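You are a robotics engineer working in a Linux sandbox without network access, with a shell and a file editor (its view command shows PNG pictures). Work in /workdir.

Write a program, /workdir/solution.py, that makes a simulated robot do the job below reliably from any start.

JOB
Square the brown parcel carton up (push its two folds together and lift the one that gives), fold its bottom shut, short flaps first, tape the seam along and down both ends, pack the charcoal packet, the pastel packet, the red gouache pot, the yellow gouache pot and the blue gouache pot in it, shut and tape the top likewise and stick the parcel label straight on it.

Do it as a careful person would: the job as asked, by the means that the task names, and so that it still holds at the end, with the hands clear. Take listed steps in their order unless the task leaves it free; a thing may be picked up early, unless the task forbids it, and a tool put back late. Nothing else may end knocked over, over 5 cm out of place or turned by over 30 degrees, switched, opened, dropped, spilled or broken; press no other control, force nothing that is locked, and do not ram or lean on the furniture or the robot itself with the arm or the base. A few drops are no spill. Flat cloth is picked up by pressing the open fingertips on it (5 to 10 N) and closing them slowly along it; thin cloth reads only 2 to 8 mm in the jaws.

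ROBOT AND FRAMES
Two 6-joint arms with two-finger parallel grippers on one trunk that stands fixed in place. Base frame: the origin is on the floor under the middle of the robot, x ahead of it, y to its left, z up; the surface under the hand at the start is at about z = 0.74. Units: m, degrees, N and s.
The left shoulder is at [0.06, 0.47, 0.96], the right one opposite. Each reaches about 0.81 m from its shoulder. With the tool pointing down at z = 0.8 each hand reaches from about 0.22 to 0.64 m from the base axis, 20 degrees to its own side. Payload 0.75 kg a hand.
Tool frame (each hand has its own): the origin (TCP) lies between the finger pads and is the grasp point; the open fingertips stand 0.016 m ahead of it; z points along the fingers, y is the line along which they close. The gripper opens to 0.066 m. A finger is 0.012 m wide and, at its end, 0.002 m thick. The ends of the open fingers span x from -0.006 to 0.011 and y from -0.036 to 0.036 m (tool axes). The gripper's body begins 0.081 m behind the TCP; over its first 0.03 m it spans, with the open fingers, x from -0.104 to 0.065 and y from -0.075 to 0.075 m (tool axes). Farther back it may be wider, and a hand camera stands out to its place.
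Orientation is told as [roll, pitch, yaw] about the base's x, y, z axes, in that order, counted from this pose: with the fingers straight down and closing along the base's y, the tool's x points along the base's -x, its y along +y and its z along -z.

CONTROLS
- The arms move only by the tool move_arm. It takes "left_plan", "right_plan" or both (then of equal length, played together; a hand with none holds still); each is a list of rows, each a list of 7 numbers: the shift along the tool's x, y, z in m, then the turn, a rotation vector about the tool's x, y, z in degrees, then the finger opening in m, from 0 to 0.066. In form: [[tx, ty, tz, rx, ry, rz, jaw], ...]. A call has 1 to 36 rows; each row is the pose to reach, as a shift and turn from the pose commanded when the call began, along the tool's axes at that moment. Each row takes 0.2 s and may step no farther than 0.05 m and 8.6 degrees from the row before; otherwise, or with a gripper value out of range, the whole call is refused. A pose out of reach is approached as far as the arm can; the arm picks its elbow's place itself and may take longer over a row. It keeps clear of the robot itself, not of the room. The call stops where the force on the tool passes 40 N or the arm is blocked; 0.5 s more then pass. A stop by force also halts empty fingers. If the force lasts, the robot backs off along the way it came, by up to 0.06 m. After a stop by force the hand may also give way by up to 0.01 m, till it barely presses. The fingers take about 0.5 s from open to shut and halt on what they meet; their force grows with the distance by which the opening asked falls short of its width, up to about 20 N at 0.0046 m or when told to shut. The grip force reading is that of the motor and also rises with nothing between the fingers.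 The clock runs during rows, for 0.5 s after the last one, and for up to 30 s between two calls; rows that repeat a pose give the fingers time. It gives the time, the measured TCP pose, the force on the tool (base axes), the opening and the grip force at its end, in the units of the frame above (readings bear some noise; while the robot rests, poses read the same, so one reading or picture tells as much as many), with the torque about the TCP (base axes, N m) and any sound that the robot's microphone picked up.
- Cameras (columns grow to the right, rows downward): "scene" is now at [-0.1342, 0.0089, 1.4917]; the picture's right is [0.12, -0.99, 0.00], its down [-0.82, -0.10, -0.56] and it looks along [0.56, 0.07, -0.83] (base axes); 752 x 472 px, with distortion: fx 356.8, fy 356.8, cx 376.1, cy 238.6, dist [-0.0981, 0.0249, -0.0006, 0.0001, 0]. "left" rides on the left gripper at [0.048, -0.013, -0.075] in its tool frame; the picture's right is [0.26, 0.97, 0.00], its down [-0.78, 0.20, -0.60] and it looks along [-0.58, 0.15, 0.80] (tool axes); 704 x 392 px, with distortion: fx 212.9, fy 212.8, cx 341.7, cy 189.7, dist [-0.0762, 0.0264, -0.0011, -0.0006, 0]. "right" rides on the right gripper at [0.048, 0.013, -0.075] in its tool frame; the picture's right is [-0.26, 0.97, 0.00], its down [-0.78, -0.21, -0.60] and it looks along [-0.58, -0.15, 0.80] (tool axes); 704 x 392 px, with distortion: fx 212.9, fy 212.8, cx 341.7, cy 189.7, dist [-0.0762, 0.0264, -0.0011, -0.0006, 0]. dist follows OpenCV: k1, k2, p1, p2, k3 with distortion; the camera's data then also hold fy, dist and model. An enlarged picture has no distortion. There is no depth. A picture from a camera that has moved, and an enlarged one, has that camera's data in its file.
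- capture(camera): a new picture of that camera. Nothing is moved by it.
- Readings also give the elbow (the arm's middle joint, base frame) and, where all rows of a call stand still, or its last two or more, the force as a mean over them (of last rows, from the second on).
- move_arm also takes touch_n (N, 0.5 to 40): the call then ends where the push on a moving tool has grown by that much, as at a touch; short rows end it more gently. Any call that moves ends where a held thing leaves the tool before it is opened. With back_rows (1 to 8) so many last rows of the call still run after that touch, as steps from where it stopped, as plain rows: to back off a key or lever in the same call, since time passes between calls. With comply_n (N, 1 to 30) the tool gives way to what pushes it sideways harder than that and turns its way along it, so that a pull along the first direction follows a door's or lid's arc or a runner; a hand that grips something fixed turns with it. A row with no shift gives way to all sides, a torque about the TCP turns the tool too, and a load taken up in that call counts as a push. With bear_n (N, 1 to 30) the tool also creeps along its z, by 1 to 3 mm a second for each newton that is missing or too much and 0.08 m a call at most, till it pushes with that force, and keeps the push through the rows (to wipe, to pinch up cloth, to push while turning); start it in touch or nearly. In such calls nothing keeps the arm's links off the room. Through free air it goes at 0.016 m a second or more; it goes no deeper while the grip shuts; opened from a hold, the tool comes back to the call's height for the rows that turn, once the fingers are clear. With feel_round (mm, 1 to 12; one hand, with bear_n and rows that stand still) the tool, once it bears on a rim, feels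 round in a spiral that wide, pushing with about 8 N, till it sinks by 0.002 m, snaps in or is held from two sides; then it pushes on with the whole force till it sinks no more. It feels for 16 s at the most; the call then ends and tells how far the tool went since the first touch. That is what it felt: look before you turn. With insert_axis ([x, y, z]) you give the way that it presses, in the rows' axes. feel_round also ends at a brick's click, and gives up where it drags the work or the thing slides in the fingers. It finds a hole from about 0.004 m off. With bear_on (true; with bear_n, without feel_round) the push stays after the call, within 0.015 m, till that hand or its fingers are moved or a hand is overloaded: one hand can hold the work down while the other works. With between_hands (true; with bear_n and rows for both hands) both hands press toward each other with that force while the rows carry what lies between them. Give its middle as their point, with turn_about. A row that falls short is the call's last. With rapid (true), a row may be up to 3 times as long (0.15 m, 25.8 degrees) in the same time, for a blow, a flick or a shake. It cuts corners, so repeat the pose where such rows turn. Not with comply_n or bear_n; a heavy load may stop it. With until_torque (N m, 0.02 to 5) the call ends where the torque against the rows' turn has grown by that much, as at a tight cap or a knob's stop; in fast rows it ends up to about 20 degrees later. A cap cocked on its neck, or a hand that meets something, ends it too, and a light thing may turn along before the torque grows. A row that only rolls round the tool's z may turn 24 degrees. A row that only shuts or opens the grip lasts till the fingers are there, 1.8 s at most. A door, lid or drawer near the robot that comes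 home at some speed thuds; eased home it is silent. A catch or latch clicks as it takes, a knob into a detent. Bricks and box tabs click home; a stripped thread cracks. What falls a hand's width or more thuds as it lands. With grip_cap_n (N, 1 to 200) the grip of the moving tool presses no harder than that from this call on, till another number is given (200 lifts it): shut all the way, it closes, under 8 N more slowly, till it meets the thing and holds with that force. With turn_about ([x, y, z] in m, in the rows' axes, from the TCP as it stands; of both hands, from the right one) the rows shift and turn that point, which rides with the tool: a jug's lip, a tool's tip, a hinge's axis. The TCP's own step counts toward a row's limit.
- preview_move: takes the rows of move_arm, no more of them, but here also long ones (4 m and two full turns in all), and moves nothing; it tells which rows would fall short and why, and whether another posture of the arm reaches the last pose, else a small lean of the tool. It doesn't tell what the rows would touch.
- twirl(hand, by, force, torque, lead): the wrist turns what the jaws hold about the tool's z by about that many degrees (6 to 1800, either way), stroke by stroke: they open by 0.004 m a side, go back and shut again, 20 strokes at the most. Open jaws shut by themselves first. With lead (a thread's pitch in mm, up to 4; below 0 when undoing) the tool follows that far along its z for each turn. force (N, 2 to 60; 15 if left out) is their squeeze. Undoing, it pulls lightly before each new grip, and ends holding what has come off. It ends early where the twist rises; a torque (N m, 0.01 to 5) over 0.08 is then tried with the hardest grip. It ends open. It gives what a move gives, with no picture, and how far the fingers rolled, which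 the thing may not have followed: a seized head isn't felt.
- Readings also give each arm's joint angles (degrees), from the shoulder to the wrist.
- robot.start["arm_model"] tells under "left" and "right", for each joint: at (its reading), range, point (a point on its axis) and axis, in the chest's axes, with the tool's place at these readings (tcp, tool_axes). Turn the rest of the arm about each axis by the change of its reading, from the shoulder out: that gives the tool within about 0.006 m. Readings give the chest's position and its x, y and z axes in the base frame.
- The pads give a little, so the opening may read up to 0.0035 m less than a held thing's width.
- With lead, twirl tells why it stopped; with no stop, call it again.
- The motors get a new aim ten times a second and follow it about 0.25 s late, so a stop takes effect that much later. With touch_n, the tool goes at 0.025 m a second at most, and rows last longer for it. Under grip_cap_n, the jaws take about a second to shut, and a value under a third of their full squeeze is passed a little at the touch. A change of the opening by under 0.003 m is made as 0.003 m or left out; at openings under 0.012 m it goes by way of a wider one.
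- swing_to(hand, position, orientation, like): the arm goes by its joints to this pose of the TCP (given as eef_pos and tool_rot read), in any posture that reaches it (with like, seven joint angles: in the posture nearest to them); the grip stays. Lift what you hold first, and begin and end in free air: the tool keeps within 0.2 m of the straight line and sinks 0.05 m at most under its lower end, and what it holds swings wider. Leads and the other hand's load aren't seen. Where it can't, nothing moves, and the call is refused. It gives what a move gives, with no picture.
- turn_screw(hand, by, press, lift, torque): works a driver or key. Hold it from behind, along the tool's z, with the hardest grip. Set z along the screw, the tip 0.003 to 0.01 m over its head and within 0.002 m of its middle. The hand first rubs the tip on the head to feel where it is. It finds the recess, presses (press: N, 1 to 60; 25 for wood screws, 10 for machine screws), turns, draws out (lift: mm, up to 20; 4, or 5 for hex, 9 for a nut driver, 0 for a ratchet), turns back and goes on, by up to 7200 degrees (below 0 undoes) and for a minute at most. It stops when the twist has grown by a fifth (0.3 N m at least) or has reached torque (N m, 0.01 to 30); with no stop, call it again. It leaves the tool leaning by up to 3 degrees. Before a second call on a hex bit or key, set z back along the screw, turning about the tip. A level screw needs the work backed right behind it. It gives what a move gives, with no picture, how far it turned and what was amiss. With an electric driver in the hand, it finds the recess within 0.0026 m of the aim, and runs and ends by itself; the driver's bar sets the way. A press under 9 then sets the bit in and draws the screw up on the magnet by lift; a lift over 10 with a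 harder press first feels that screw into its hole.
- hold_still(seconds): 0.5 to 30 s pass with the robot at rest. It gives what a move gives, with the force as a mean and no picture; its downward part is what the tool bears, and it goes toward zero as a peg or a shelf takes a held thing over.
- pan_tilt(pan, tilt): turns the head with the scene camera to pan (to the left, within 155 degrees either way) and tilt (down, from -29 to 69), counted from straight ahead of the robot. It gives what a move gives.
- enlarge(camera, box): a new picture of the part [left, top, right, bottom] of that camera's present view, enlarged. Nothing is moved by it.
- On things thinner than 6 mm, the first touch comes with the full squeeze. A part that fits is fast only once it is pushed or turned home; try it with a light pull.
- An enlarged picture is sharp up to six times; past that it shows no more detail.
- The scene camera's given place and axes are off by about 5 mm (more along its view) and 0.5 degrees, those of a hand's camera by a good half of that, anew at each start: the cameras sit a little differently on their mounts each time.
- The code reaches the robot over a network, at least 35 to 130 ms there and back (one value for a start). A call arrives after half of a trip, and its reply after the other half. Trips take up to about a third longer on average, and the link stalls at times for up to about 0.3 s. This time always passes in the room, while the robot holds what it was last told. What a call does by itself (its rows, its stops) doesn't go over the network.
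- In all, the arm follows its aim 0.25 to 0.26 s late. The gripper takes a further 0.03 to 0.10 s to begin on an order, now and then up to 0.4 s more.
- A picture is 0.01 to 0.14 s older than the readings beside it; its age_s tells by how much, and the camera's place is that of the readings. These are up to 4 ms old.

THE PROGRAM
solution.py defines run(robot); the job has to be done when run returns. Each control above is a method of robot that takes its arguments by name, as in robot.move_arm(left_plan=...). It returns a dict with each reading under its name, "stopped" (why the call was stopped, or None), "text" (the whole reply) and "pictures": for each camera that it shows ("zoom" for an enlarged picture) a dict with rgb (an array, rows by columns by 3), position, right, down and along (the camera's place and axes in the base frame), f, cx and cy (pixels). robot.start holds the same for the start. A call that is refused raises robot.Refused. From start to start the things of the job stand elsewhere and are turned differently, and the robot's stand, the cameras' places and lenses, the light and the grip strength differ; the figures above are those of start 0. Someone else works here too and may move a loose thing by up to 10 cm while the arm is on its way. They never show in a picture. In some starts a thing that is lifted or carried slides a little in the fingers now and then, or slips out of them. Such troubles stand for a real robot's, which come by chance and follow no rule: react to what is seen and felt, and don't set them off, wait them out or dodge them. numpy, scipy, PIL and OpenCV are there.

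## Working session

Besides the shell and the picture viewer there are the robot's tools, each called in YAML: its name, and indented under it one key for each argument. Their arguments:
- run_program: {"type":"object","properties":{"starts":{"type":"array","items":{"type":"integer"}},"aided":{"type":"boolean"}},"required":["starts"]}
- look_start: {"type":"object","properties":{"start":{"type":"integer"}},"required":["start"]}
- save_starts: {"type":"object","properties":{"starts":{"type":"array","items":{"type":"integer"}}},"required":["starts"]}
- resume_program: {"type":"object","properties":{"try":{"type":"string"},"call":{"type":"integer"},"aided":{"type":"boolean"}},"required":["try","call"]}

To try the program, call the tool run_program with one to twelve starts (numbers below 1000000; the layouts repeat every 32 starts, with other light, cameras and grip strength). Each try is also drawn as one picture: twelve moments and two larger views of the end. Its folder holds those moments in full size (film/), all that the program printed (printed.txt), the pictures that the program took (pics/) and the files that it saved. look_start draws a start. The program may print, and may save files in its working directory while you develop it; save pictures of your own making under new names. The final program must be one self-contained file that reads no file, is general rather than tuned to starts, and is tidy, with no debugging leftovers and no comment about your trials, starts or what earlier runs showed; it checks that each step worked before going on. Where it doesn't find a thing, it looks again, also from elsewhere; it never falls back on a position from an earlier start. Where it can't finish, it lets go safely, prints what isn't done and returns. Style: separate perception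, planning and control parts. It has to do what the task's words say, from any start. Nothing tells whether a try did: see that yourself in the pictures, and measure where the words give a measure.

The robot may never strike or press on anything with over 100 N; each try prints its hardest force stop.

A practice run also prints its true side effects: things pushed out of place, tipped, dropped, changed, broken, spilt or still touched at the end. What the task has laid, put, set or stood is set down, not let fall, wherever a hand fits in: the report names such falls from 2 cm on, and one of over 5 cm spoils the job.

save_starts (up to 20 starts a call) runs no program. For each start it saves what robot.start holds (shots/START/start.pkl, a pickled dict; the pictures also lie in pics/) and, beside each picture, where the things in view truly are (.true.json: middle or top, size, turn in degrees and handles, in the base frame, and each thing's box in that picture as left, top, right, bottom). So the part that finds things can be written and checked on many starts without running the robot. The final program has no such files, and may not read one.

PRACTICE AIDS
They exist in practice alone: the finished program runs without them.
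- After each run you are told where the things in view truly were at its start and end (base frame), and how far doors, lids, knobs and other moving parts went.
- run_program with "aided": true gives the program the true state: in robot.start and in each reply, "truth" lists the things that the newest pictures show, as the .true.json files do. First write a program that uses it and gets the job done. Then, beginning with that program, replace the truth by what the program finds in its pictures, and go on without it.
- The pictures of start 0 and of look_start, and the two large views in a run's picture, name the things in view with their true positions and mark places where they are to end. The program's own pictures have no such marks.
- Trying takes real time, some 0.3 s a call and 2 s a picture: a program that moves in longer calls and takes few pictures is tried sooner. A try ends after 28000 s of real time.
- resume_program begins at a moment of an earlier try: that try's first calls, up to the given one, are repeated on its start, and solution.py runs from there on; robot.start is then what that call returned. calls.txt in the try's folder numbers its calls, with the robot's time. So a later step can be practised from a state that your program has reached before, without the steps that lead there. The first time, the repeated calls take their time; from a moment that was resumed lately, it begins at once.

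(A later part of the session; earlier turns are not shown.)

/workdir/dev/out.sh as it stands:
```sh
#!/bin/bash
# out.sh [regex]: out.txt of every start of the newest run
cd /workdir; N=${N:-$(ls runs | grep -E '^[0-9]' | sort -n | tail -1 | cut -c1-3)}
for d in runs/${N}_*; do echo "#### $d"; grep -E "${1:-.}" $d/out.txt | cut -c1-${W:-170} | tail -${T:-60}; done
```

```bash
cd /workdir; N=068 dev/out.sh '!!|ERROR' | cut -c1-220 | head -80
```

```text
#### runs/068_start1
  !! TROUBLE 370 the left hand has no posture for [0.58 0.38 0.99]
#### runs/068_start15
#### runs/068_start32
  !! TROUBLE 91 the carton does not stay open
#### runs/068_start35
#### runs/068_start38
#### runs/068_start40
  !! HANG 162 [71.095 -0.016]
  !! TROUBLE 162 the right hand cannot reach [ 0.54 -0.22  1.15]
  !! TROUBLE 162 the right hand cannot reach [ 0.54 -0.22  1.15]
  !! TROUBLE 162 the right hand cannot reach [ 0.54 -0.22  1.15]
  !! TROUBLE 162 the right hand cannot reach [ 0.54 -0.22  1.15]
  !! TROUBLE 162 the right hand cannot reach [ 0.54 -0.22  1.15]
ERROR Trouble('the right hand cannot reach [ 0.54 -0.22  1.15]')
#### runs/068_start41
  !! TROUBLE 100 the carton does not stay open
#### runs/068_start42
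  !! TROUBLE 349 the pastel packet is not in the jaws
#### runs/068_start43
  !! TROUBLE 100 the carton does not stay open
  !! SLIPPED 190
  !! TROUBLE 283 something has slipped out of the jaws
  !! TROUBLE 293 the right hand has no posture for [ 0.34 -0.37  0.86]
  !! TROUBLE 296 the right hand has no posture for [ 0.34 -0.37  0.86]
  !! TROUBLE 299 the right hand has no posture for [ 0.33 -0.37  0.86]
  !! TROUBLE 302 the right hand has no posture for [ 0.33 -0.37  0.86]
ERROR Trouble('the right hand has no posture for [ 0.33 -0.37  0.86]')
#### runs/068_start44
  !! TROUBLE 345 the pastel packet is not in the jaws
```

```bash
cd /workdir; cat dev/src/e_job.py
```

```text
# ======================================================================================
# The job
# ======================================================================================

WORK_AREA = {FLAT_CARTON: ([0.37, 0.03], 0.17), GUN: ([0.38, -0.27], 0.16), LABEL: ([0.42, -0.42], 0.15),
             **{good: ([0.41, 0.41], 0.2) for good in GOODS}}
TRIES = 5


class Job:
    """Each step begins with a look, so that it can be tried again after any trouble."""

    def __init__(self, robot):
        self.arms = Arms(robot)
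        self.eyes = Eyes(self.arms)
        self.gun = self.gun_home = self.gun_rest = self.hang = self.grip = self.carton = None
        self.untaped, self.rips = {}, Counter()
        self.failures = 0

    def steps(self):
        return [("calibrating", self.calibrate),
                ("drawing the tape gun aside", self.draw_gun_aside),
                ("squaring the carton", self.square),
                ("standing it bottom up", partial(self.stand_up, standing(FOLDING_PLACE, BOTTOM_UP_Z))),
                ("shutting and taping the bottom", partial(self.seal, FOLDING_PLACE, BOTTOM_TAPING_PLACE)),
                ("tipping the carton over", self.tip_over),
                ("standing it upright", partial(self.stand_up, standing(PACKING_PLACE, UPRIGHT_Z))),
                ("spreading its flaps", partial(self.spread_long_flaps, PACKING_PLACE)),
                *[(f"packing the {good.name}", partial(self.pack, good)) for good in GOODS],
                ("shutting and taping the top", partial(self.seal, PACKING_PLACE, TOP_TAPING_PLACE)),
                ("putting the tape gun back", self.return_gun),
                ("sticking the label on", self.stick_label),
                ("pressing the label down", self.press_label)]

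    def attempt(self, step):
        for self.failures in range(TRIES):
            try:
                if self.failures:
                    self.withdraw()
                return step()
            except Trouble as trouble:
                print('  !! TROUBLE', DEV.n, trouble)
                last = trouble
                if isinstance(trouble, Slipped):
                    self.hold_gun(None)
        with suppress(Trouble):
            self.withdraw()
        raise last

    def withdraw(self):
        """Puts the gun down, lets go of the carton and takes the hands out of the way."""
        arms = self.arms
        if self.grip is not None:
            self.put_gun_down()
        arms.busy.clear()
        working = [hand for hand in HANDS if not arms.parked(hand)]
        if working:
            arms.grip({hand: min(arms.width(hand) + 0.015, JAW_OPEN) for hand in working})
        for hand in working:
            arms.move({hand: away(hand, arms.wanted(hand))})
        self.park()

    def reach(self, paths):
        """Brings hands to the start of their paths."""
        for hand, path in paths.items():
            self.arms.travel(hand, path)

    def park(self, hands=HANDS):
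        for hand in hands:
            self.arms.park(hand)

    def hover(self, thing, frame, paths_for):
        """Brings the hands near a thing, and again if it has been moved meanwhile. Gives its frame."""
        for _ in range(TRIES):
            self.reach(paths_for(frame))
            before, frame = frame, self.eyes.find(thing, frame[:2, 3])
            if close(before, frame, 0.015, 10) and not self.arms.parked(*paths_for(frame)):
                return frame
            print('  !! MOVED', thing.name, fr(before), fr(frame), tru(thing.name))
        raise Trouble(f"the {thing.name} does not stay put")

    def look_at_carton(self, *other_states):
        self.park()
        self.carton = self.eyes.find_carton(self.carton, *other_states)
        return self.carton.frame

    def go_to_carton(self, jaws, paths):
        """Brings the hands to the start of their paths, and makes sure that the carton is still there."""
        self.arms.grip(jaws)
        self.reach(paths)
        seen = self.eyes.carton(self.carton)
        if seen is not None and not close(seen.frame, self.carton.frame, 0.02, 10):
            raise Trouble("the carton has been moved")

    # Getting ready --------------------------------------------------------------------

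    def calibrate(self):
        arms, eyes = self.arms, self.eyes
        arms.grip({hand: JAW_OPEN for hand in HANDS})
        for hand in HANDS:
            arms.synchronise(hand)
            arms.glide(hand, [PARK_JOINTS])
        eyes.turn_head(0)
        eyes.learn_table_hue()
        for hand in HANDS:
            seen = 0
            for joints in SURVEY_POSTURES:
                arms.glide(hand, [joints, joints])
                seen += eyes.sight_fingertips(hand)
            arms.glide(hand, [PARK_JOINTS])
            if seen < len(SURVEY_POSTURES):
                raise Trouble(f"the {hand} fingertips are not to be seen")
        if eyes.update_calibration() > 0.002:
            raise Trouble("the camera and the arms do not agree")

    def feel_table(self, hand, tool):
        """Touches the table from just above it, and corrects the calibration by what is felt."""
        arms = self.arms
        corners = tip_corners(JAW_OPEN)
        arms.follow({hand: raised(tool, TABLE_Z + 0.002 - place(tool, corners)[:, 2].min())}, step=0.01)
        if arms.feel_down(hand) and place(arms.measured(hand), corners)[:, 2].min() < TABLE_Z + 0.0055:
            self.eyes.calibration.touches += [(hand, arms.told(hand), corners, TABLE_Z)] * 3
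            self.eyes.update_calibration()
        arms.move({hand: raised(tool, 0.015)}, step=0.01)

    def draw_gun_aside(self):
        self.gun = self.eyes.find(GUN, *WORK_AREA[GUN])
        self.gun_rest = gun_aside(self.eyes.room(gun_bulk(self.gun)))
        self.draw_gun(self.gun_rest)

    def return_gun(self):
        self.bring_carton(LABELLING_PLACE, 0.02, 8)
        self.gun = self.eyes.find(GUN, self.gun[:2, 3])
        self.draw_gun(self.gun_home)

    def draw_gun(self, goal):
        """Slides the lying gun over the table."""
        self.grasp_gun(drawing_hold, FULL_GRIP, [drawing_hold(goal)])
        self.arms.follow({RIGHT: drawing_hold(goal)}, step=0.012)
        self.let_go_of_gun()
        self.gun = self.eyes.find(GUN, goal[:2, 3])
        if not close(self.gun, goal, 0.02, 12):
            raise Trouble("the gun has not come along")

    def settle_gun(self):
        """Sees to it that the gun lies at its resting place, between the carton and the label feeder."""
        self.gun = self.eyes.find(GUN, self.gun_rest[:2, 3])
        print('   gun at', fr(self.gun), 'rest', fr(self.gun_rest), tru('red tape gun'))
        if not close(self.gun, self.gun_rest, 0.014, 8):
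            self.draw_gun(self.gun_rest)

    def grasp_gun(self, hold, force, later):
        """Takes the lying gun by its handle, in a posture that also suits later poses."""
        arms = self.arms
        arms.grip({RIGHT: JAW_OPEN})
        self.gun = self.hover(GUN, self.gun, lambda gun: {RIGHT: [raised(gun_hold(gun), 0.1), hold(gun), *later]})
        self.gun_home = self.gun if self.gun_home is None else self.gun_home
        arms.follow({RIGHT: [raised(gun_hold(self.gun), 0.05), hold(self.gun)]}, step=0.015)
        arms.grip({RIGHT: 0.0}, force)
        if abs(arms.width(RIGHT) - HANDLE_WIDTH) > 0.005:
            raise Trouble("the gun's handle is not in the jaws")

    def let_go_of_gun(self):
        self.hold_gun(None)
        self.arms.grip({RIGHT: JAW_OPEN})
        self.arms.follow({RIGHT: raised(self.arms.wanted(RIGHT), np.clip(0.95 - self.arms.wanted(RIGHT)[2, 3], 0.02, 0.12))})
        self.arms.park(RIGHT)

    # Squaring -------------------------------------------------------------------------

    def square(self):
        if self.carton is None or self.carton.angle < 15:
            self.carton = Tube.of(self.lay_carton_ready(), 2)
        self.open_carton(self.carton.flat, max(self.carton.angle - 8, 2), FOLD_HEIGHTS[self.failures])
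        self.look_at_carton(*[Tube.of(self.carton.flat, angle) for angle in (2, 30)])
        if self.carton.angle < 55:
            raise Trouble("the carton does not stay open")

    def lay_carton_ready(self):
        """Slides the flat carton to where the fingers can get at both folds. Gives its frame."""
        arms, eyes = self.arms, self.eyes
        arms.grip({hand: JAW_OPEN for hand in HANDS})
        flat = eyes.find(FLAT_CARTON, *WORK_AREA[FLAT_CARTON])
        eyes.learn_backdrop(FLAT_CARTON.at(flat))
        goal = squaring_place(eyes.room(FLAT_CARTON.at(flat)))
        for attempt in range(TRIES):
            if close(flat, goal, 0.008 + 0.004 * attempt, 3 + attempt):
                return flat
            flat = self.hover(FLAT_CARTON, flat, lambda frame: both(on_flat_carton, [frame, frame, goal], [0.08, 0, 0]))
            arms.follow(both(on_flat_carton, [flat] * 2, [0.02, -0.004]), step=0.012)
            arms.follow(both(on_flat_carton, [goal], [-0.004]), step=0.012, angle=2)
            arms.follow(both(on_flat_carton, [goal], [0.08]))
            flat = eyes.find(FLAT_CARTON, goal[:2, 3], 0.15)
            print('flat', fr(flat), 'goal', fr(goal))
        raise Trouble("the flat carton cannot be slid into the clear")

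    def open_carton(self, flat, start, height):
        """Pushes the folds together and lifts the right one, to well beyond square for the creases to set."""
        arms, flat_still = self.arms, start < 5
        heights = {LEFT: 0.0, RIGHT: height}

        def folds(angles, squeezes=(None,)):
            return both(lambda hand, angle, squeeze: at_fold(hand, flat, angle, squeeze, heights[hand]),
                        angles, itertools.cycle(squeezes))

        def squeezed():
            return (arms.lag(RIGHT) - arms.lag(LEFT)) @ flat[:3, 0]

        beside = {hand: path[0] for hand, path in folds([start], [-0.012]).items()}
        later = folds(np.linspace(start, OVERBEND, 6))
        self.go_to_carton({hand: JAW_OPEN for hand in HANDS}, {hand: [raised(beside[hand], 0.08)] + later[hand] for hand in HANDS})
        arms.follow({hand: raised(beside[hand], 0.02) for hand in HANDS})
        for hand in HANDS if flat_still else [LEFT]:
            self.feel_table(hand, beside[hand])
        for gap in np.linspace(0.012, 0.003, 6):
            arms.follow(folds([start], [-gap]), step=0.005, hold=1)
            for hand in HANDS:
                excess = arms.measured(hand)[2, 3] - beside[hand][2, 3]
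                heights[hand] -= np.clip(excess, -0.001, 0.002) * (abs(excess) > 0.0007)
            print('   z', [float(round((arms.measured(hand)[2, 3] - beside[hand][2, 3]) * 1e3, 1)) for hand in HANDS], end='')
        arms.follow(folds([start]), step=0.005, hold=1)
        show(arms, 'pre'); angles('wall')
        angle = start
        for rising in np.array_split(np.arange(start + 2, 91, 2), 5):
            if squeezed() > (0.05 if angle < 50 else 0.03) or angle < 40 and flat_still and squeezed() < 0.012:
                break
            arms.follow(folds(rising), step=0.012)
            show(arms, 'th%d' % rising[-1]); angles('wall')
            angle = rising[-1]
        else:
            arms.follow(folds(np.arange(90, OVERBEND + 1, 5)), step=0.012)
            show(arms, 'over'); angles('wall')
            arms.wait(30)
            back = np.arange(OVERBEND - 5, 84, -5)
            arms.follow(folds(back, np.interp(back, [90, 110], [0.002, 0.007])), step=0.015)
            start = angle = 85
        if angle > start:
            arms.follow(folds(np.linspace(angle, start, 8), [0.004]), step=0.015)
        arms.follow({hand: off_fold(hand, arms.wanted(hand), flat) for hand in HANDS}, step=0.012)
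        self.carton = Tube.of(flat, 75)
        angles('wall')

    # Moving the carton ----------------------------------------------------------------

    def stand_up(self, goal):
        """Takes the lying carton by its near short flaps, squares it and stands it up."""
        if isinstance(self.carton, Tube):
            self.look_at_carton()
            lying = self.carton
            try:
                self.carry_by_flaps(standing_up(replace(lying, angle=90).frame, goal), lying.angle)
            finally:
                self.withdraw()
                self.look_at_carton(Carton(goal), lying)
        if isinstance(self.carton, Tube):
            raise Trouble("the carton is still lying")

    def carry_by_flaps(self, frames, angle=90.0):
        """Pinches both short flaps, takes the carton through the frames and leaves it there."""
        arms, carton, count = self.arms, self.carton.frame, len(frames)
        approach = both(round_short_flap, [raised(carton, 0.06), carton, carton], [angle] * 3, [0] * 3, [0.065, 0.05, 0])
        carrying = both(round_short_flap, frames, [90] * count, [0, 0] + [10] * (count - 2))
        self.go_to_carton({hand: 0.055 for hand in HANDS}, {hand: approach[hand] + carrying[hand] for hand in HANDS})
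        arms.follow(approach, step=0.02)
        arms.grip({hand: 0.0 for hand in HANDS}, GENTLE_GRIP)
        show(arms, 'pinch'); angles('wall')
        if not all(0.001 < arms.width(hand) < 0.007 for hand in HANDS):
            raise Trouble("a flap is not in the jaws")
        arms.follow(carrying, step=0.016, angle=3.5, despite_slip=True)
        show(arms, 'down'); angles('wall')
        arms.grip({hand: PUSHING_JAW for hand in HANDS})
        arms.follow(both(round_short_flap, frames[-1:], [90], [10], [0.055]))
        self.park()

    def carry_by_walls(self, hold, frames):
        """Squeezes the carton between the hands, takes it through the frames and leaves it there."""
        arms, frame = self.arms, self.carton.frame

        def holding(frames, gap):
            return both(hold.at, frames, [gap] * len(frames))

        approach = {hand: hold.way_to(hand, frame) for hand in HANDS}
        self.go_to_carton({hand: hold.jaw for hand in HANDS},
                          {hand: approach[hand] + holding(frames, 0.0)[hand] for hand in HANDS})
        arms.follow(approach)
        gap = -hold.squeeze
        arms.follow(holding([frame], gap), step=0.008, hold=1)
        for first in range(0, len(frames), 4):
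            give = (arms.lag(RIGHT) - arms.lag(LEFT)) @ frame[:3, 0] / 2
            print(DEV.n, 'carry %d gap %d give %d' % (first, gap * 1e3, give * 1e3), holdrep(arms))
            if first and give < 0.3 * hold.squeeze:
                break
            gap = np.clip(gap + give - hold.squeeze, -hold.squeeze - 0.012, -hold.squeeze + 0.004)
            arms.follow(holding(frames[first:first + 4], gap), step=0.015, angle=3.5)
            frame = frames[first:first + 4][-1]
        arms.follow(holding([frame], 0.015), step=0.012)
        arms.follow({hand: hold.way_to(hand, frame)[::-1] for hand in HANDS})
        self.park()

    def bring_carton(self, spot, distance, angle):
        """Sees to it that the standing carton is near enough to a place."""
        goal = standing(spot, self.carton.frame[2, 3])
< truncated lines 305-394 >
...and leaves the left hand holding both down."""
        arms, carton = self.arms, self.carton.frame
        start = min(*self.carton.long, 0)
        inward = np.linspace(start - 10, 90, 14)
        paths = both(on_long_flap, [raised(carton, 0.08)] + [carton] * 15, np.r_[inward[0], inward[0], inward],
                     [0.3 * start / 1000 - 0.012] * 2 + [0.0] * 14)
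        self.go_to_carton({LEFT: HOLDING_JAW, RIGHT: PUSHING_JAW}, paths)
        arms.follow(paths, step=0.015, tries=1)
        self.carton = replace(self.carton, long=(60, 60))
        arms.follow(both(on_long_flap, [carton], [90], [0.014]), step=0.005, hold=10)
        show(arms, 'long'); angles('flap')
        shut = replace(self.carton, long=(90, 90))
        self.carton = self.eyes.carton(shut) or shut
        carton = self.carton.frame
        arms.follow({LEFT: [on_long_flap(LEFT, carton, 90, 0.008), astride_seam(carton, 0.008), astride_seam(carton, 0.016)]},
                    step=0.012)
        arms.busy.add(LEFT)
        arms.follow({RIGHT: raised(arms.wanted(RIGHT), 0.075)})
        arms.park(RIGHT)
        show(arms, 'astride'); angles('flap')
        if arms.lag(LEFT)[2] > 0.028:
            raise Trouble("the long flaps do not shut")

    # Packing --------------------------------------------------------------------------

    def pack(self, good):
        """Takes one of the goods from the board, and sets it down in its slot."""
        self.bring_carton(PACKING_PLACE, 0.03, 14)
        arms, eyes, carton, grip = self.arms, self.eyes, self.carton.frame, goods_grip(good, self.failures > 0)
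        others = [eyes.spot(other, *WORK_AREA[other]) for other in GOODS[GOODS.index(good) + 1:]]
        found = eyes.find(good, *WORK_AREA[good])
        if within(carton, found):
            return
        way_in = [frame @ grip for frame in into_slot(good, carton)]

        def way_down(frame):
            hold = goods_hold(good, frame, carton, [other for other in others if other is not None]) @ grip
            return [raised(hold, CLEAR_OF_FLAPS - frame[2, 3]), raised(hold, 0.05), hold]

        arms.grip({LEFT: JAW_OPEN})
        found = self.hover(good, found, lambda frame: {LEFT: way_down(frame) + way_down(frame)[:1] + way_in})
        high, above, hold = way_down(found)
        arms.follow({LEFT: [high, above]}, hold=1)
        arms.take_up_lag(LEFT)
        arms.follow({LEFT: hold}, step=0.012)
        print(good.name, 'found', fr(found), 'true', tru(good.name))
        arms.grip({LEFT: 0.0}, GENTLE_GRIP)
        show(arms, 'grip', [LEFT])
        if not 0.034 < arms.width(LEFT) < 0.056:
            raise Trouble(f"the {good.name} is not in the jaws")
        try:
            arms.follow({LEFT: [high, *way_in[:3]]}, step=0.02, hold=1)
        except Slipped:
            raise
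        except Trouble:
            arms.follow({LEFT: [way_in[0], high, hold]})
            raise
        arms.take_up_lag(LEFT)
        arms.follow({LEFT: raised(way_in[3], 0.003 + 0.012 * (self.failures > 0))}, step=0.008)
        arms.feel_down(LEFT, 0.008 + 0.012 * (self.failures > 0))
        show(arms, 'set', [LEFT]); inhand(self, good, grip)
        arms.grip({LEFT: arms.width(LEFT) + 0.009})
        arms.follow({LEFT: [raised(way_in[3], 0.03), way_in[1], way_in[0]]}, step=0.015)
        inhand(self, good, grip)

    # Taping ---------------------------------------------------------------------------

    def take_gun(self):
        """Lifts the gun in a light grip, so that it swings down onto its rest, and then grips it hard."""
        arms, carton = self.arms, self.carton.frame
        strokes = [gun_on(carton, *waypoint) for stroke in STROKES for waypoint in stroke.coming]
        for _ in range(TRIES):
            way = way_to_seam(self.gun, carton)
            self.grasp_gun(gun_hold, SWINGING_GRIP, lifting(self.gun) + [frame @ gun_grip() for frame in way + strokes])
            self.hold_gun((GUN_HANG, GUN_SLIDE))
            try:
                arms.follow({RIGHT: lifting(self.gun)}, step=0.015, hold=3)
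                arms.grip({RIGHT: 0.0}, FULL_GRIP)
                show(arms, 'lifted', [RIGHT], True)
                self.move_gun(way_to_seam(self.gun, carton))
                self.look_at_held_gun(sideways=True)
                if abs(self.hang[0] - GUN_HANG) < 7:
                    return
                print('  !! HANG', DEV.n, self.hang)
                self.put_gun_down()
            except Slipped:
                print('  !! SLIPPED', DEV.n)
                self.let_go_of_gun()
            self.settle_gun()
        raise Trouble("the gun keeps sliding in the jaws")

    def hold_gun(self, hang):
        """Notes how the gun hangs in the right hand, or with None that it does not."""
        self.hang, self.grip = hang, None if hang is None else gun_grip(*hang)
        self.arms.load[RIGHT] = NO_LOAD if hang is None else (GUN_MASS, place(invert(self.grip), GUN_WEIGHT_AT))
        (self.arms.busy.discard if hang is None else self.arms.busy.add)(RIGHT)

    def look_at_held_gun(self, sideways):
        """How far the gun has slid along its handle shows only where the camera sees it from the side."""
        seen = self.eyes.held_gun(self.hang, (5, 0.008 * sideways))
        self.hold_gun(self.hang if seen is None else seen)

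    def move_gun(self, frames, **options):
        self.arms.follow({RIGHT: [frame @ self.grip for frame in frames]}, **options)

    def roll(self, waypoints, shift, **options):
        seam = self.carton.frame @ pose(shift)
        self.move_gun([gun_on(seam, *waypoint) for waypoint in waypoints], **options)

    def held_gun_frame(self):
        return self.arms.wanted(RIGHT) @ invert(self.grip)

    def roller_lag(self):
        roller = place(invert(self.grip), ROLLER)
        return place(self.arms.measured(RIGHT), roller) - place(self.arms.wanted(RIGHT), roller)

    def stroke(self, stroke, shift):
        """Lays tape along one face. Gives how often it is heard to come off the roll."""
        arms, pressing, rolling = self.arms, np.array(stroke.pressing, float), np.array(stroke.rolling)
        normal = unit(self.carton.frame[:3, :3] @ (pressing[0] * -X if pressing[0] else Z))
        self.roll(stroke.coming, shift, step=0.015)
        arms.anchor(RIGHT)
        self.look_at_held_gun(sideways=False)
        depth, heard = -0.016, arms.sounds.count("rip")
        self.roll([stroke.coming[-1], rolling[0] + depth * pressing], shift, step=0.01, hold=1)
        arms.take_up_lag(RIGHT)
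        while depth < stroke.deepest and self.roller_lag() @ normal < stroke.firm:
            depth += np.clip(0.6 * (stroke.firm - self.roller_lag() @ normal), 0.004, 0.006)
            self.roll([rolling[0] + depth * pressing], shift, step=0.005, hold=1)
        leaving = stroke.leaving
        for waypoint in rolling:
            self.roll([waypoint + depth * pressing], shift, step=0.007, angle=3)
            if waypoint[1] < 0.02: rep = gunrep(self, waypoint + depth * pressing)
            if np.linalg.norm(np.cross(self.roller_lag(), normal)) > SNAGGED_LAG:
                print('  !! SNAG', DEV.n, mm(self.roller_lag()))
                leaving = stroke.coming[::-1]
                break
            depth = min(depth + np.clip(stroke.firm - self.roller_lag() @ normal, 0.0, 0.002), stroke.deepest + 0.004)
        print(rep, 'depth', mm(depth), 'rips', arms.sounds.count('rip') - heard, 'shift', mm(shift))
        self.roll(leaving, shift, step=0.012)
        return arms.sounds.count("rip") - heard

    def tape(self):
        """Tapes the seam that the left hand holds shut, and goes again over what is seen to have stayed bare."""
        arms, eyes = self.arms, self.eyes
        misses, astride = Counter(), True
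        for _ in SIDESTEPS:
            self.carton = eyes.carton(self.carton, behind=gun_bulk(self.held_gun_frame())) or self.carton
            carton = self.carton.frame
            for stroke in [stroke for stroke in STROKES if stroke in self.untaped]:
                if stroke in STROKES[2:] and astride:
                    if ALONG_FAR_HALF in self.untaped:
                        break
                    arms.follow({LEFT: [astride_seam(carton, -0.02), beside_seam(carton, -0.02), beside_seam(carton, 0.016)]},
                                step=0.015)
                    astride = False
                rips = self.stroke(stroke, self.untaped[stroke] + SIDESTEPS[misses[stroke]] * Y)
                self.rips[stroke] += rips
                misses[stroke] += not rips
                if rips and self.rips[stroke] > 1:
                    del self.untaped[stroke]
            self.move_gun(off_carton(carton, self.held_gun_frame()) + [beyond_carton(carton)])
            self.review_tape(eyes.look(place(carton, LID * Z), 0.17), STROKES[1:])
            if not self.untaped:
                return
            self.look_at_held_gun(sideways=True)

    def review_tape(self, view, strokes):
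        """Notes which of the strokes a picture shows to be done, and shifts the others toward their bare spots."""
        for stroke in strokes:
            shown = [taped(view, self.carton.frame, spot) for spot in stroke.spots]
            print('   tape', STROKES.index(stroke), ''.join({None: '?', True: '#', False: '.'}[s] for s in shown))
            bare = [spot for spot, covered in zip(stroke.spots, shown) if covered is False]
            if bare:
                self.untaped[stroke] = np.clip(np.mean(bare, axis=0) - np.mean(stroke.spots, axis=0), -0.008, 0.008)
            elif None not in shown:
                self.untaped.pop(stroke, None)

    def inspect_tape(self):
        """Looks over the whole length of the tape, with the hands off the carton."""
        arms, carton = self.arms, self.look_at_carton(*self.carton.sprung())
        self.review_tape(self.eyes.look(place(carton, LID * Z), 0.17), STROKES[1:])
        way = behind_far_wall(carton)
        arms.grip({RIGHT: JAW_OPEN})
        arms.travel(RIGHT, way)
        arms.follow({RIGHT: way})
        self.review_tape(self.eyes.look_from(RIGHT), STROKES[:1])
        arms.follow({RIGHT: way[0]})
        self.park()
        if self.untaped:
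            raise Trouble("the tape has not taken all along")

    def put_gun_down(self):
        """Stands the gun on its roller and lowers the handle, in a light grip that lets it swing back."""
        arms, carton = self.arms, self.carton.frame
        way = [frame @ gun_grip() for frame in way_to_seam(self.gun_rest, carton)[::-1]]
        arms.follow({RIGHT: [frame @ self.grip for frame in off_carton(carton, self.held_gun_frame())] + way[:1]})
        self.look_at_held_gun(sideways=True)
        arms.follow({RIGHT: way})
        touching_down, *lowering = laying_down(self.gun_rest, *self.hang)
        arms.follow({RIGHT: [raised(touching_down, 0.09), raised(touching_down, 0.01)]})
        arms.follow({RIGHT: raised(touching_down, -0.004)}, step=0.005)
        arms.grip({RIGHT: 0.0}, SWINGING_GRIP)
        arms.load[RIGHT] = NO_LOAD
        arms.follow({RIGHT: lowering}, step=0.012)
        show(arms, 'flat', [RIGHT]); print(tru('red tape gun'))
        self.let_go_of_gun()

    # Labelling ------------------------------------------------------------------------

    def peel_label(self, later):
        """Pinches the end of the label that stands out from its feeder, and peels it off."""
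        arms = self.arms
        arms.grip({RIGHT: 0.03})
        label = self.hover(LABEL, self.eyes.find(LABEL, *WORK_AREA[LABEL]),
                           lambda frame: {RIGHT: to_label(frame) + peeling(frame) + later})
        arms.follow({RIGHT: to_label(label)[:3]}, step=0.015, hold=1)
        arms.take_up_lag(RIGHT)
        arms.follow({RIGHT: to_label(label)[2:]}, step=0.008, hold=1)
        arms.grip({RIGHT: 0.0}, FULL_GRIP)
        arms.busy.add(RIGHT)
        arms.follow({RIGHT: peeling(label)}, step=0.008)
        pic(self, 'peeled')

    def stick_label(self):
        spot = label_place(self.look_at_carton())
        if not (self.failures and self.eyes.stuck_label(spot) is not None):
            self.peel_label([frame @ label_grip() for frame in [raised(laying(spot)[0], 0.06)] + laying(spot)])
            self.carton = self.eyes.carton(self.carton) or self.carton
            self.lay_label(label_place(self.carton.frame))

    def lay_label(self, spot):
        """Lays the label on from its free end, which the left hand then holds while the right one lets go."""
        arms, eyes, grip, frames = self.arms, self.eyes, label_grip(), laying(spot)
        arms.follow({RIGHT: raised(frames[0], 0.06) @ grip})
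        for height in (0.035, 0.018):
            arms.follow({RIGHT: raised(frames[0], height) @ grip}, step=0.008, hold=1)
            arms.take_up_lag(RIGHT)
            pic(self, 'hover')
            seen = eyes.held_label()
            if seen is None and eyes.spot(LABEL, *WORK_AREA[LABEL]) is not None:
                raise Trouble("the label has stayed on its feeder")
            grip = grip if seen is None else seen
        arms.follow({RIGHT: [frame @ grip for frame in [raised(frames[0], 0.012)] + frames]}, step=0.005)
        pic(self, 'laid')
        pressing = [on_label(spot, 0.015, depth, PUSHING_JAW) for depth in (-0.08, -0.01, 0.006)]
        arms.grip({LEFT: PUSHING_JAW})
        arms.travel(LEFT, pressing)
        arms.follow({LEFT: pressing}, step=0.012)
        arms.busy.discard(RIGHT)
        arms.grip({RIGHT: 0.012})
        arms.follow({RIGHT: off_label(arms.wanted(RIGHT), spot)}, step=0.006)
        pic(self, 'off')
        arms.follow({LEFT: pressing[0]})

    def press_label(self):
        """Presses the label down spot by spot, and checks that it lies straight."""
        arms, label = self.arms, self.find_stuck_label()
        for jaw in (0.022, 0.056):
            dabs = dabbing(label, jaw)
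            arms.grip({LEFT: jaw})
            arms.travel(LEFT, [raised(dabs[0][0], 0.05), *dabs[0], *dabs[-1]])
            for over, on in dabs:
                arms.follow({LEFT: [raised(arms.wanted(LEFT), 0.015), over, on]}, step=0.012, hold=1)
            show(arms, 'dab', [LEFT])
            arms.follow({LEFT: raised(arms.wanted(LEFT), 0.06)})
        if not close(self.find_stuck_label(), label_place(self.carton.frame), 0.03, 6):
            raise Trouble("the label is not straight")
        print(lab(), truebox())

    def find_stuck_label(self):
        label = self.eyes.stuck_label(label_place(self.look_at_carton()))
        if label is None:
            raise Trouble("the label is not on the carton")
        return label


def run(robot):
    job = Job(robot)
    steps = job.steps()
    for index, (name, step) in enumerate(steps):
        try:
            job.attempt(step)
        except Trouble as trouble:
            print(f"Stopped because {trouble}. Not done: {', '.join(name for name, _ in steps[index:])}.")
            return
    print("The parcel is packed, taped and labelled.")
```

```bash
cd /workdir; sed -n 300,398p dev/src/e_job.py
```

```text
        self.park()

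    def bring_carton(self, spot, distance, angle):
        """Sees to it that the standing carton is near enough to a place."""
        goal = standing(spot, self.carton.frame[2, 3])
        for attempt in range(TRIES):
            if close(self.look_at_carton(), goal, distance + 0.004 * attempt, angle + attempt):
                return
            frames = sliding(self.carton.frame, goal)
            if max(self.carton.short) < 45:
                self.carry_by_flaps([raised(frame, 0.003) for frame in frames] + [goal])
            else:
                self.carry_by_walls(sliding_hold(frames[0]), frames)
            self.carton = replace(self.carton, frame=goal)
        raise Trouble("the carton cannot be brought into place")

    def tip_over(self):
        if isinstance(self.carton, Carton):
            self.bring_carton(TIPPING_PLACE, 0.02, 8)
            frames = tipping(self.carton.frame)
            self.carry_by_walls(TIPPING_HOLD, frames)
            self.look_at_carton(Tube(*frames[-1][:2, 3], yaw_of(frames[-1]), 90, shut=True))
        if isinstance(self.carton, Carton):
            raise Trouble("the carton is still standing")

    # Folding --------------------------------------------------------------------------

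    def seal(self, folding_place, taping_place):
        """Folds the upper flaps shut and tapes them."""
        if max(self.carton.long) > 30:
            self.look_at_carton(*self.carton.sprung())
        if max(self.carton.long) < 30:
            self.fold_short_flaps(folding_place)
            self.untaped, self.rips = {stroke: np.zeros(3) for stroke in STROKES}, Counter()
        self.park()
        self.settle_gun()
        self.bring_carton(clear_of_gun(taping_place, self.gun), 0.012, 5)
        self.fold_long_flaps()
        self.take_gun()
        self.tape()
        self.withdraw()
        self.inspect_tape()

    def fold_short_flaps(self, spot):
        """Bends the short flaps in well beyond level, for them to stay about level."""
        self.bring_carton(spot, 0.03, 12)
        arms, carton = self.arms, self.carton.frame
        catches = {hand: 0 for hand in HANDS}

        def pushing(first, last):
            angles = np.linspace(first, last, abs(last - first) // 10 + 1)
            return {hand: [on_short_flap(hand, carton @ pose(FLAP_SIDESTEPS[catches[hand]] * Y), angle) for angle in angles]
                    for hand in HANDS}

        self.go_to_carton({hand: PUSHING_JAW for hand in HANDS},
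                          {hand: [raised(path[0], 0.06)] + path for hand, path in pushing(-20, SHORT_OVERBEND).items()})
        arms.follow(pushing(-20, 50), step=0.015)
        self.carton = replace(self.carton, short=(90, 90))
        while True:
            arms.follow(pushing(50, 140), step=0.015)
            show(arms, 'short1')
            caught = [hand for hand in HANDS if arms.lag(hand)[2] > 0.02]
            if not caught:
                arms.follow(pushing(140, SHORT_OVERBEND), step=0.015)
                show(arms, 'short')
                arms.wait(10 + 10 * min(self.failures, 2))
                arms.follow(pushing(SHORT_OVERBEND, 140))
            arms.follow(pushing(140, 50))
            if not caught or any(catches[hand] + 1 == len(FLAP_SIDESTEPS) for hand in caught):
                break
            catches.update({hand: catches[hand] + 1 for hand in caught})
        arms.follow({hand: raised(arms.wanted(hand), 0.06) for hand in HANDS})
        if caught:
            raise Trouble("a short flap does not fold in")

    def spread_long_flaps(self, spot):
        """Bends the long flaps outward, to make room for the hands between them."""
        self.bring_carton(spot, 0.03, 12)
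        if max(self.carton.long) < -12:
            return
        arms, carton = self.arms, self.carton.frame
        outward = np.linspace(-22, 72, 12)
        paths = both(spreading, [raised(carton, 0.05)] + [carton] * 12, np.r_[outward[0], outward])
        self.go_to_carton({hand: 0.0 for hand in HANDS}, paths)
        arms.follow(paths, step=0.015)
        show(arms, 'spread')
        arms.follow(both(spreading, [carton] * 3 + [raised(carton, 0.05)], [50, 30, 10, 0]))
        self.carton = replace(self.carton, long=(-SPREAD, -SPREAD))
        self.look_at_carton()
        angles('flap')
        if max(self.carton.long) > -8:
            raise Trouble("a long flap still stands in the way")

    def fold_long_flaps(self):
        """Folds the long flaps shut, and leaves the left hand holding both down."""
        arms, carton = self.arms, self.carton.frame
        start = min(*self.carton.long, 0)
        inward = np.linspace(start - 10, 90, 14)
        paths = both(on_long_flap, [raised(carton, 0.08)] + [carton] * 15, np.r_[inward[0], inward[0], inward],
```

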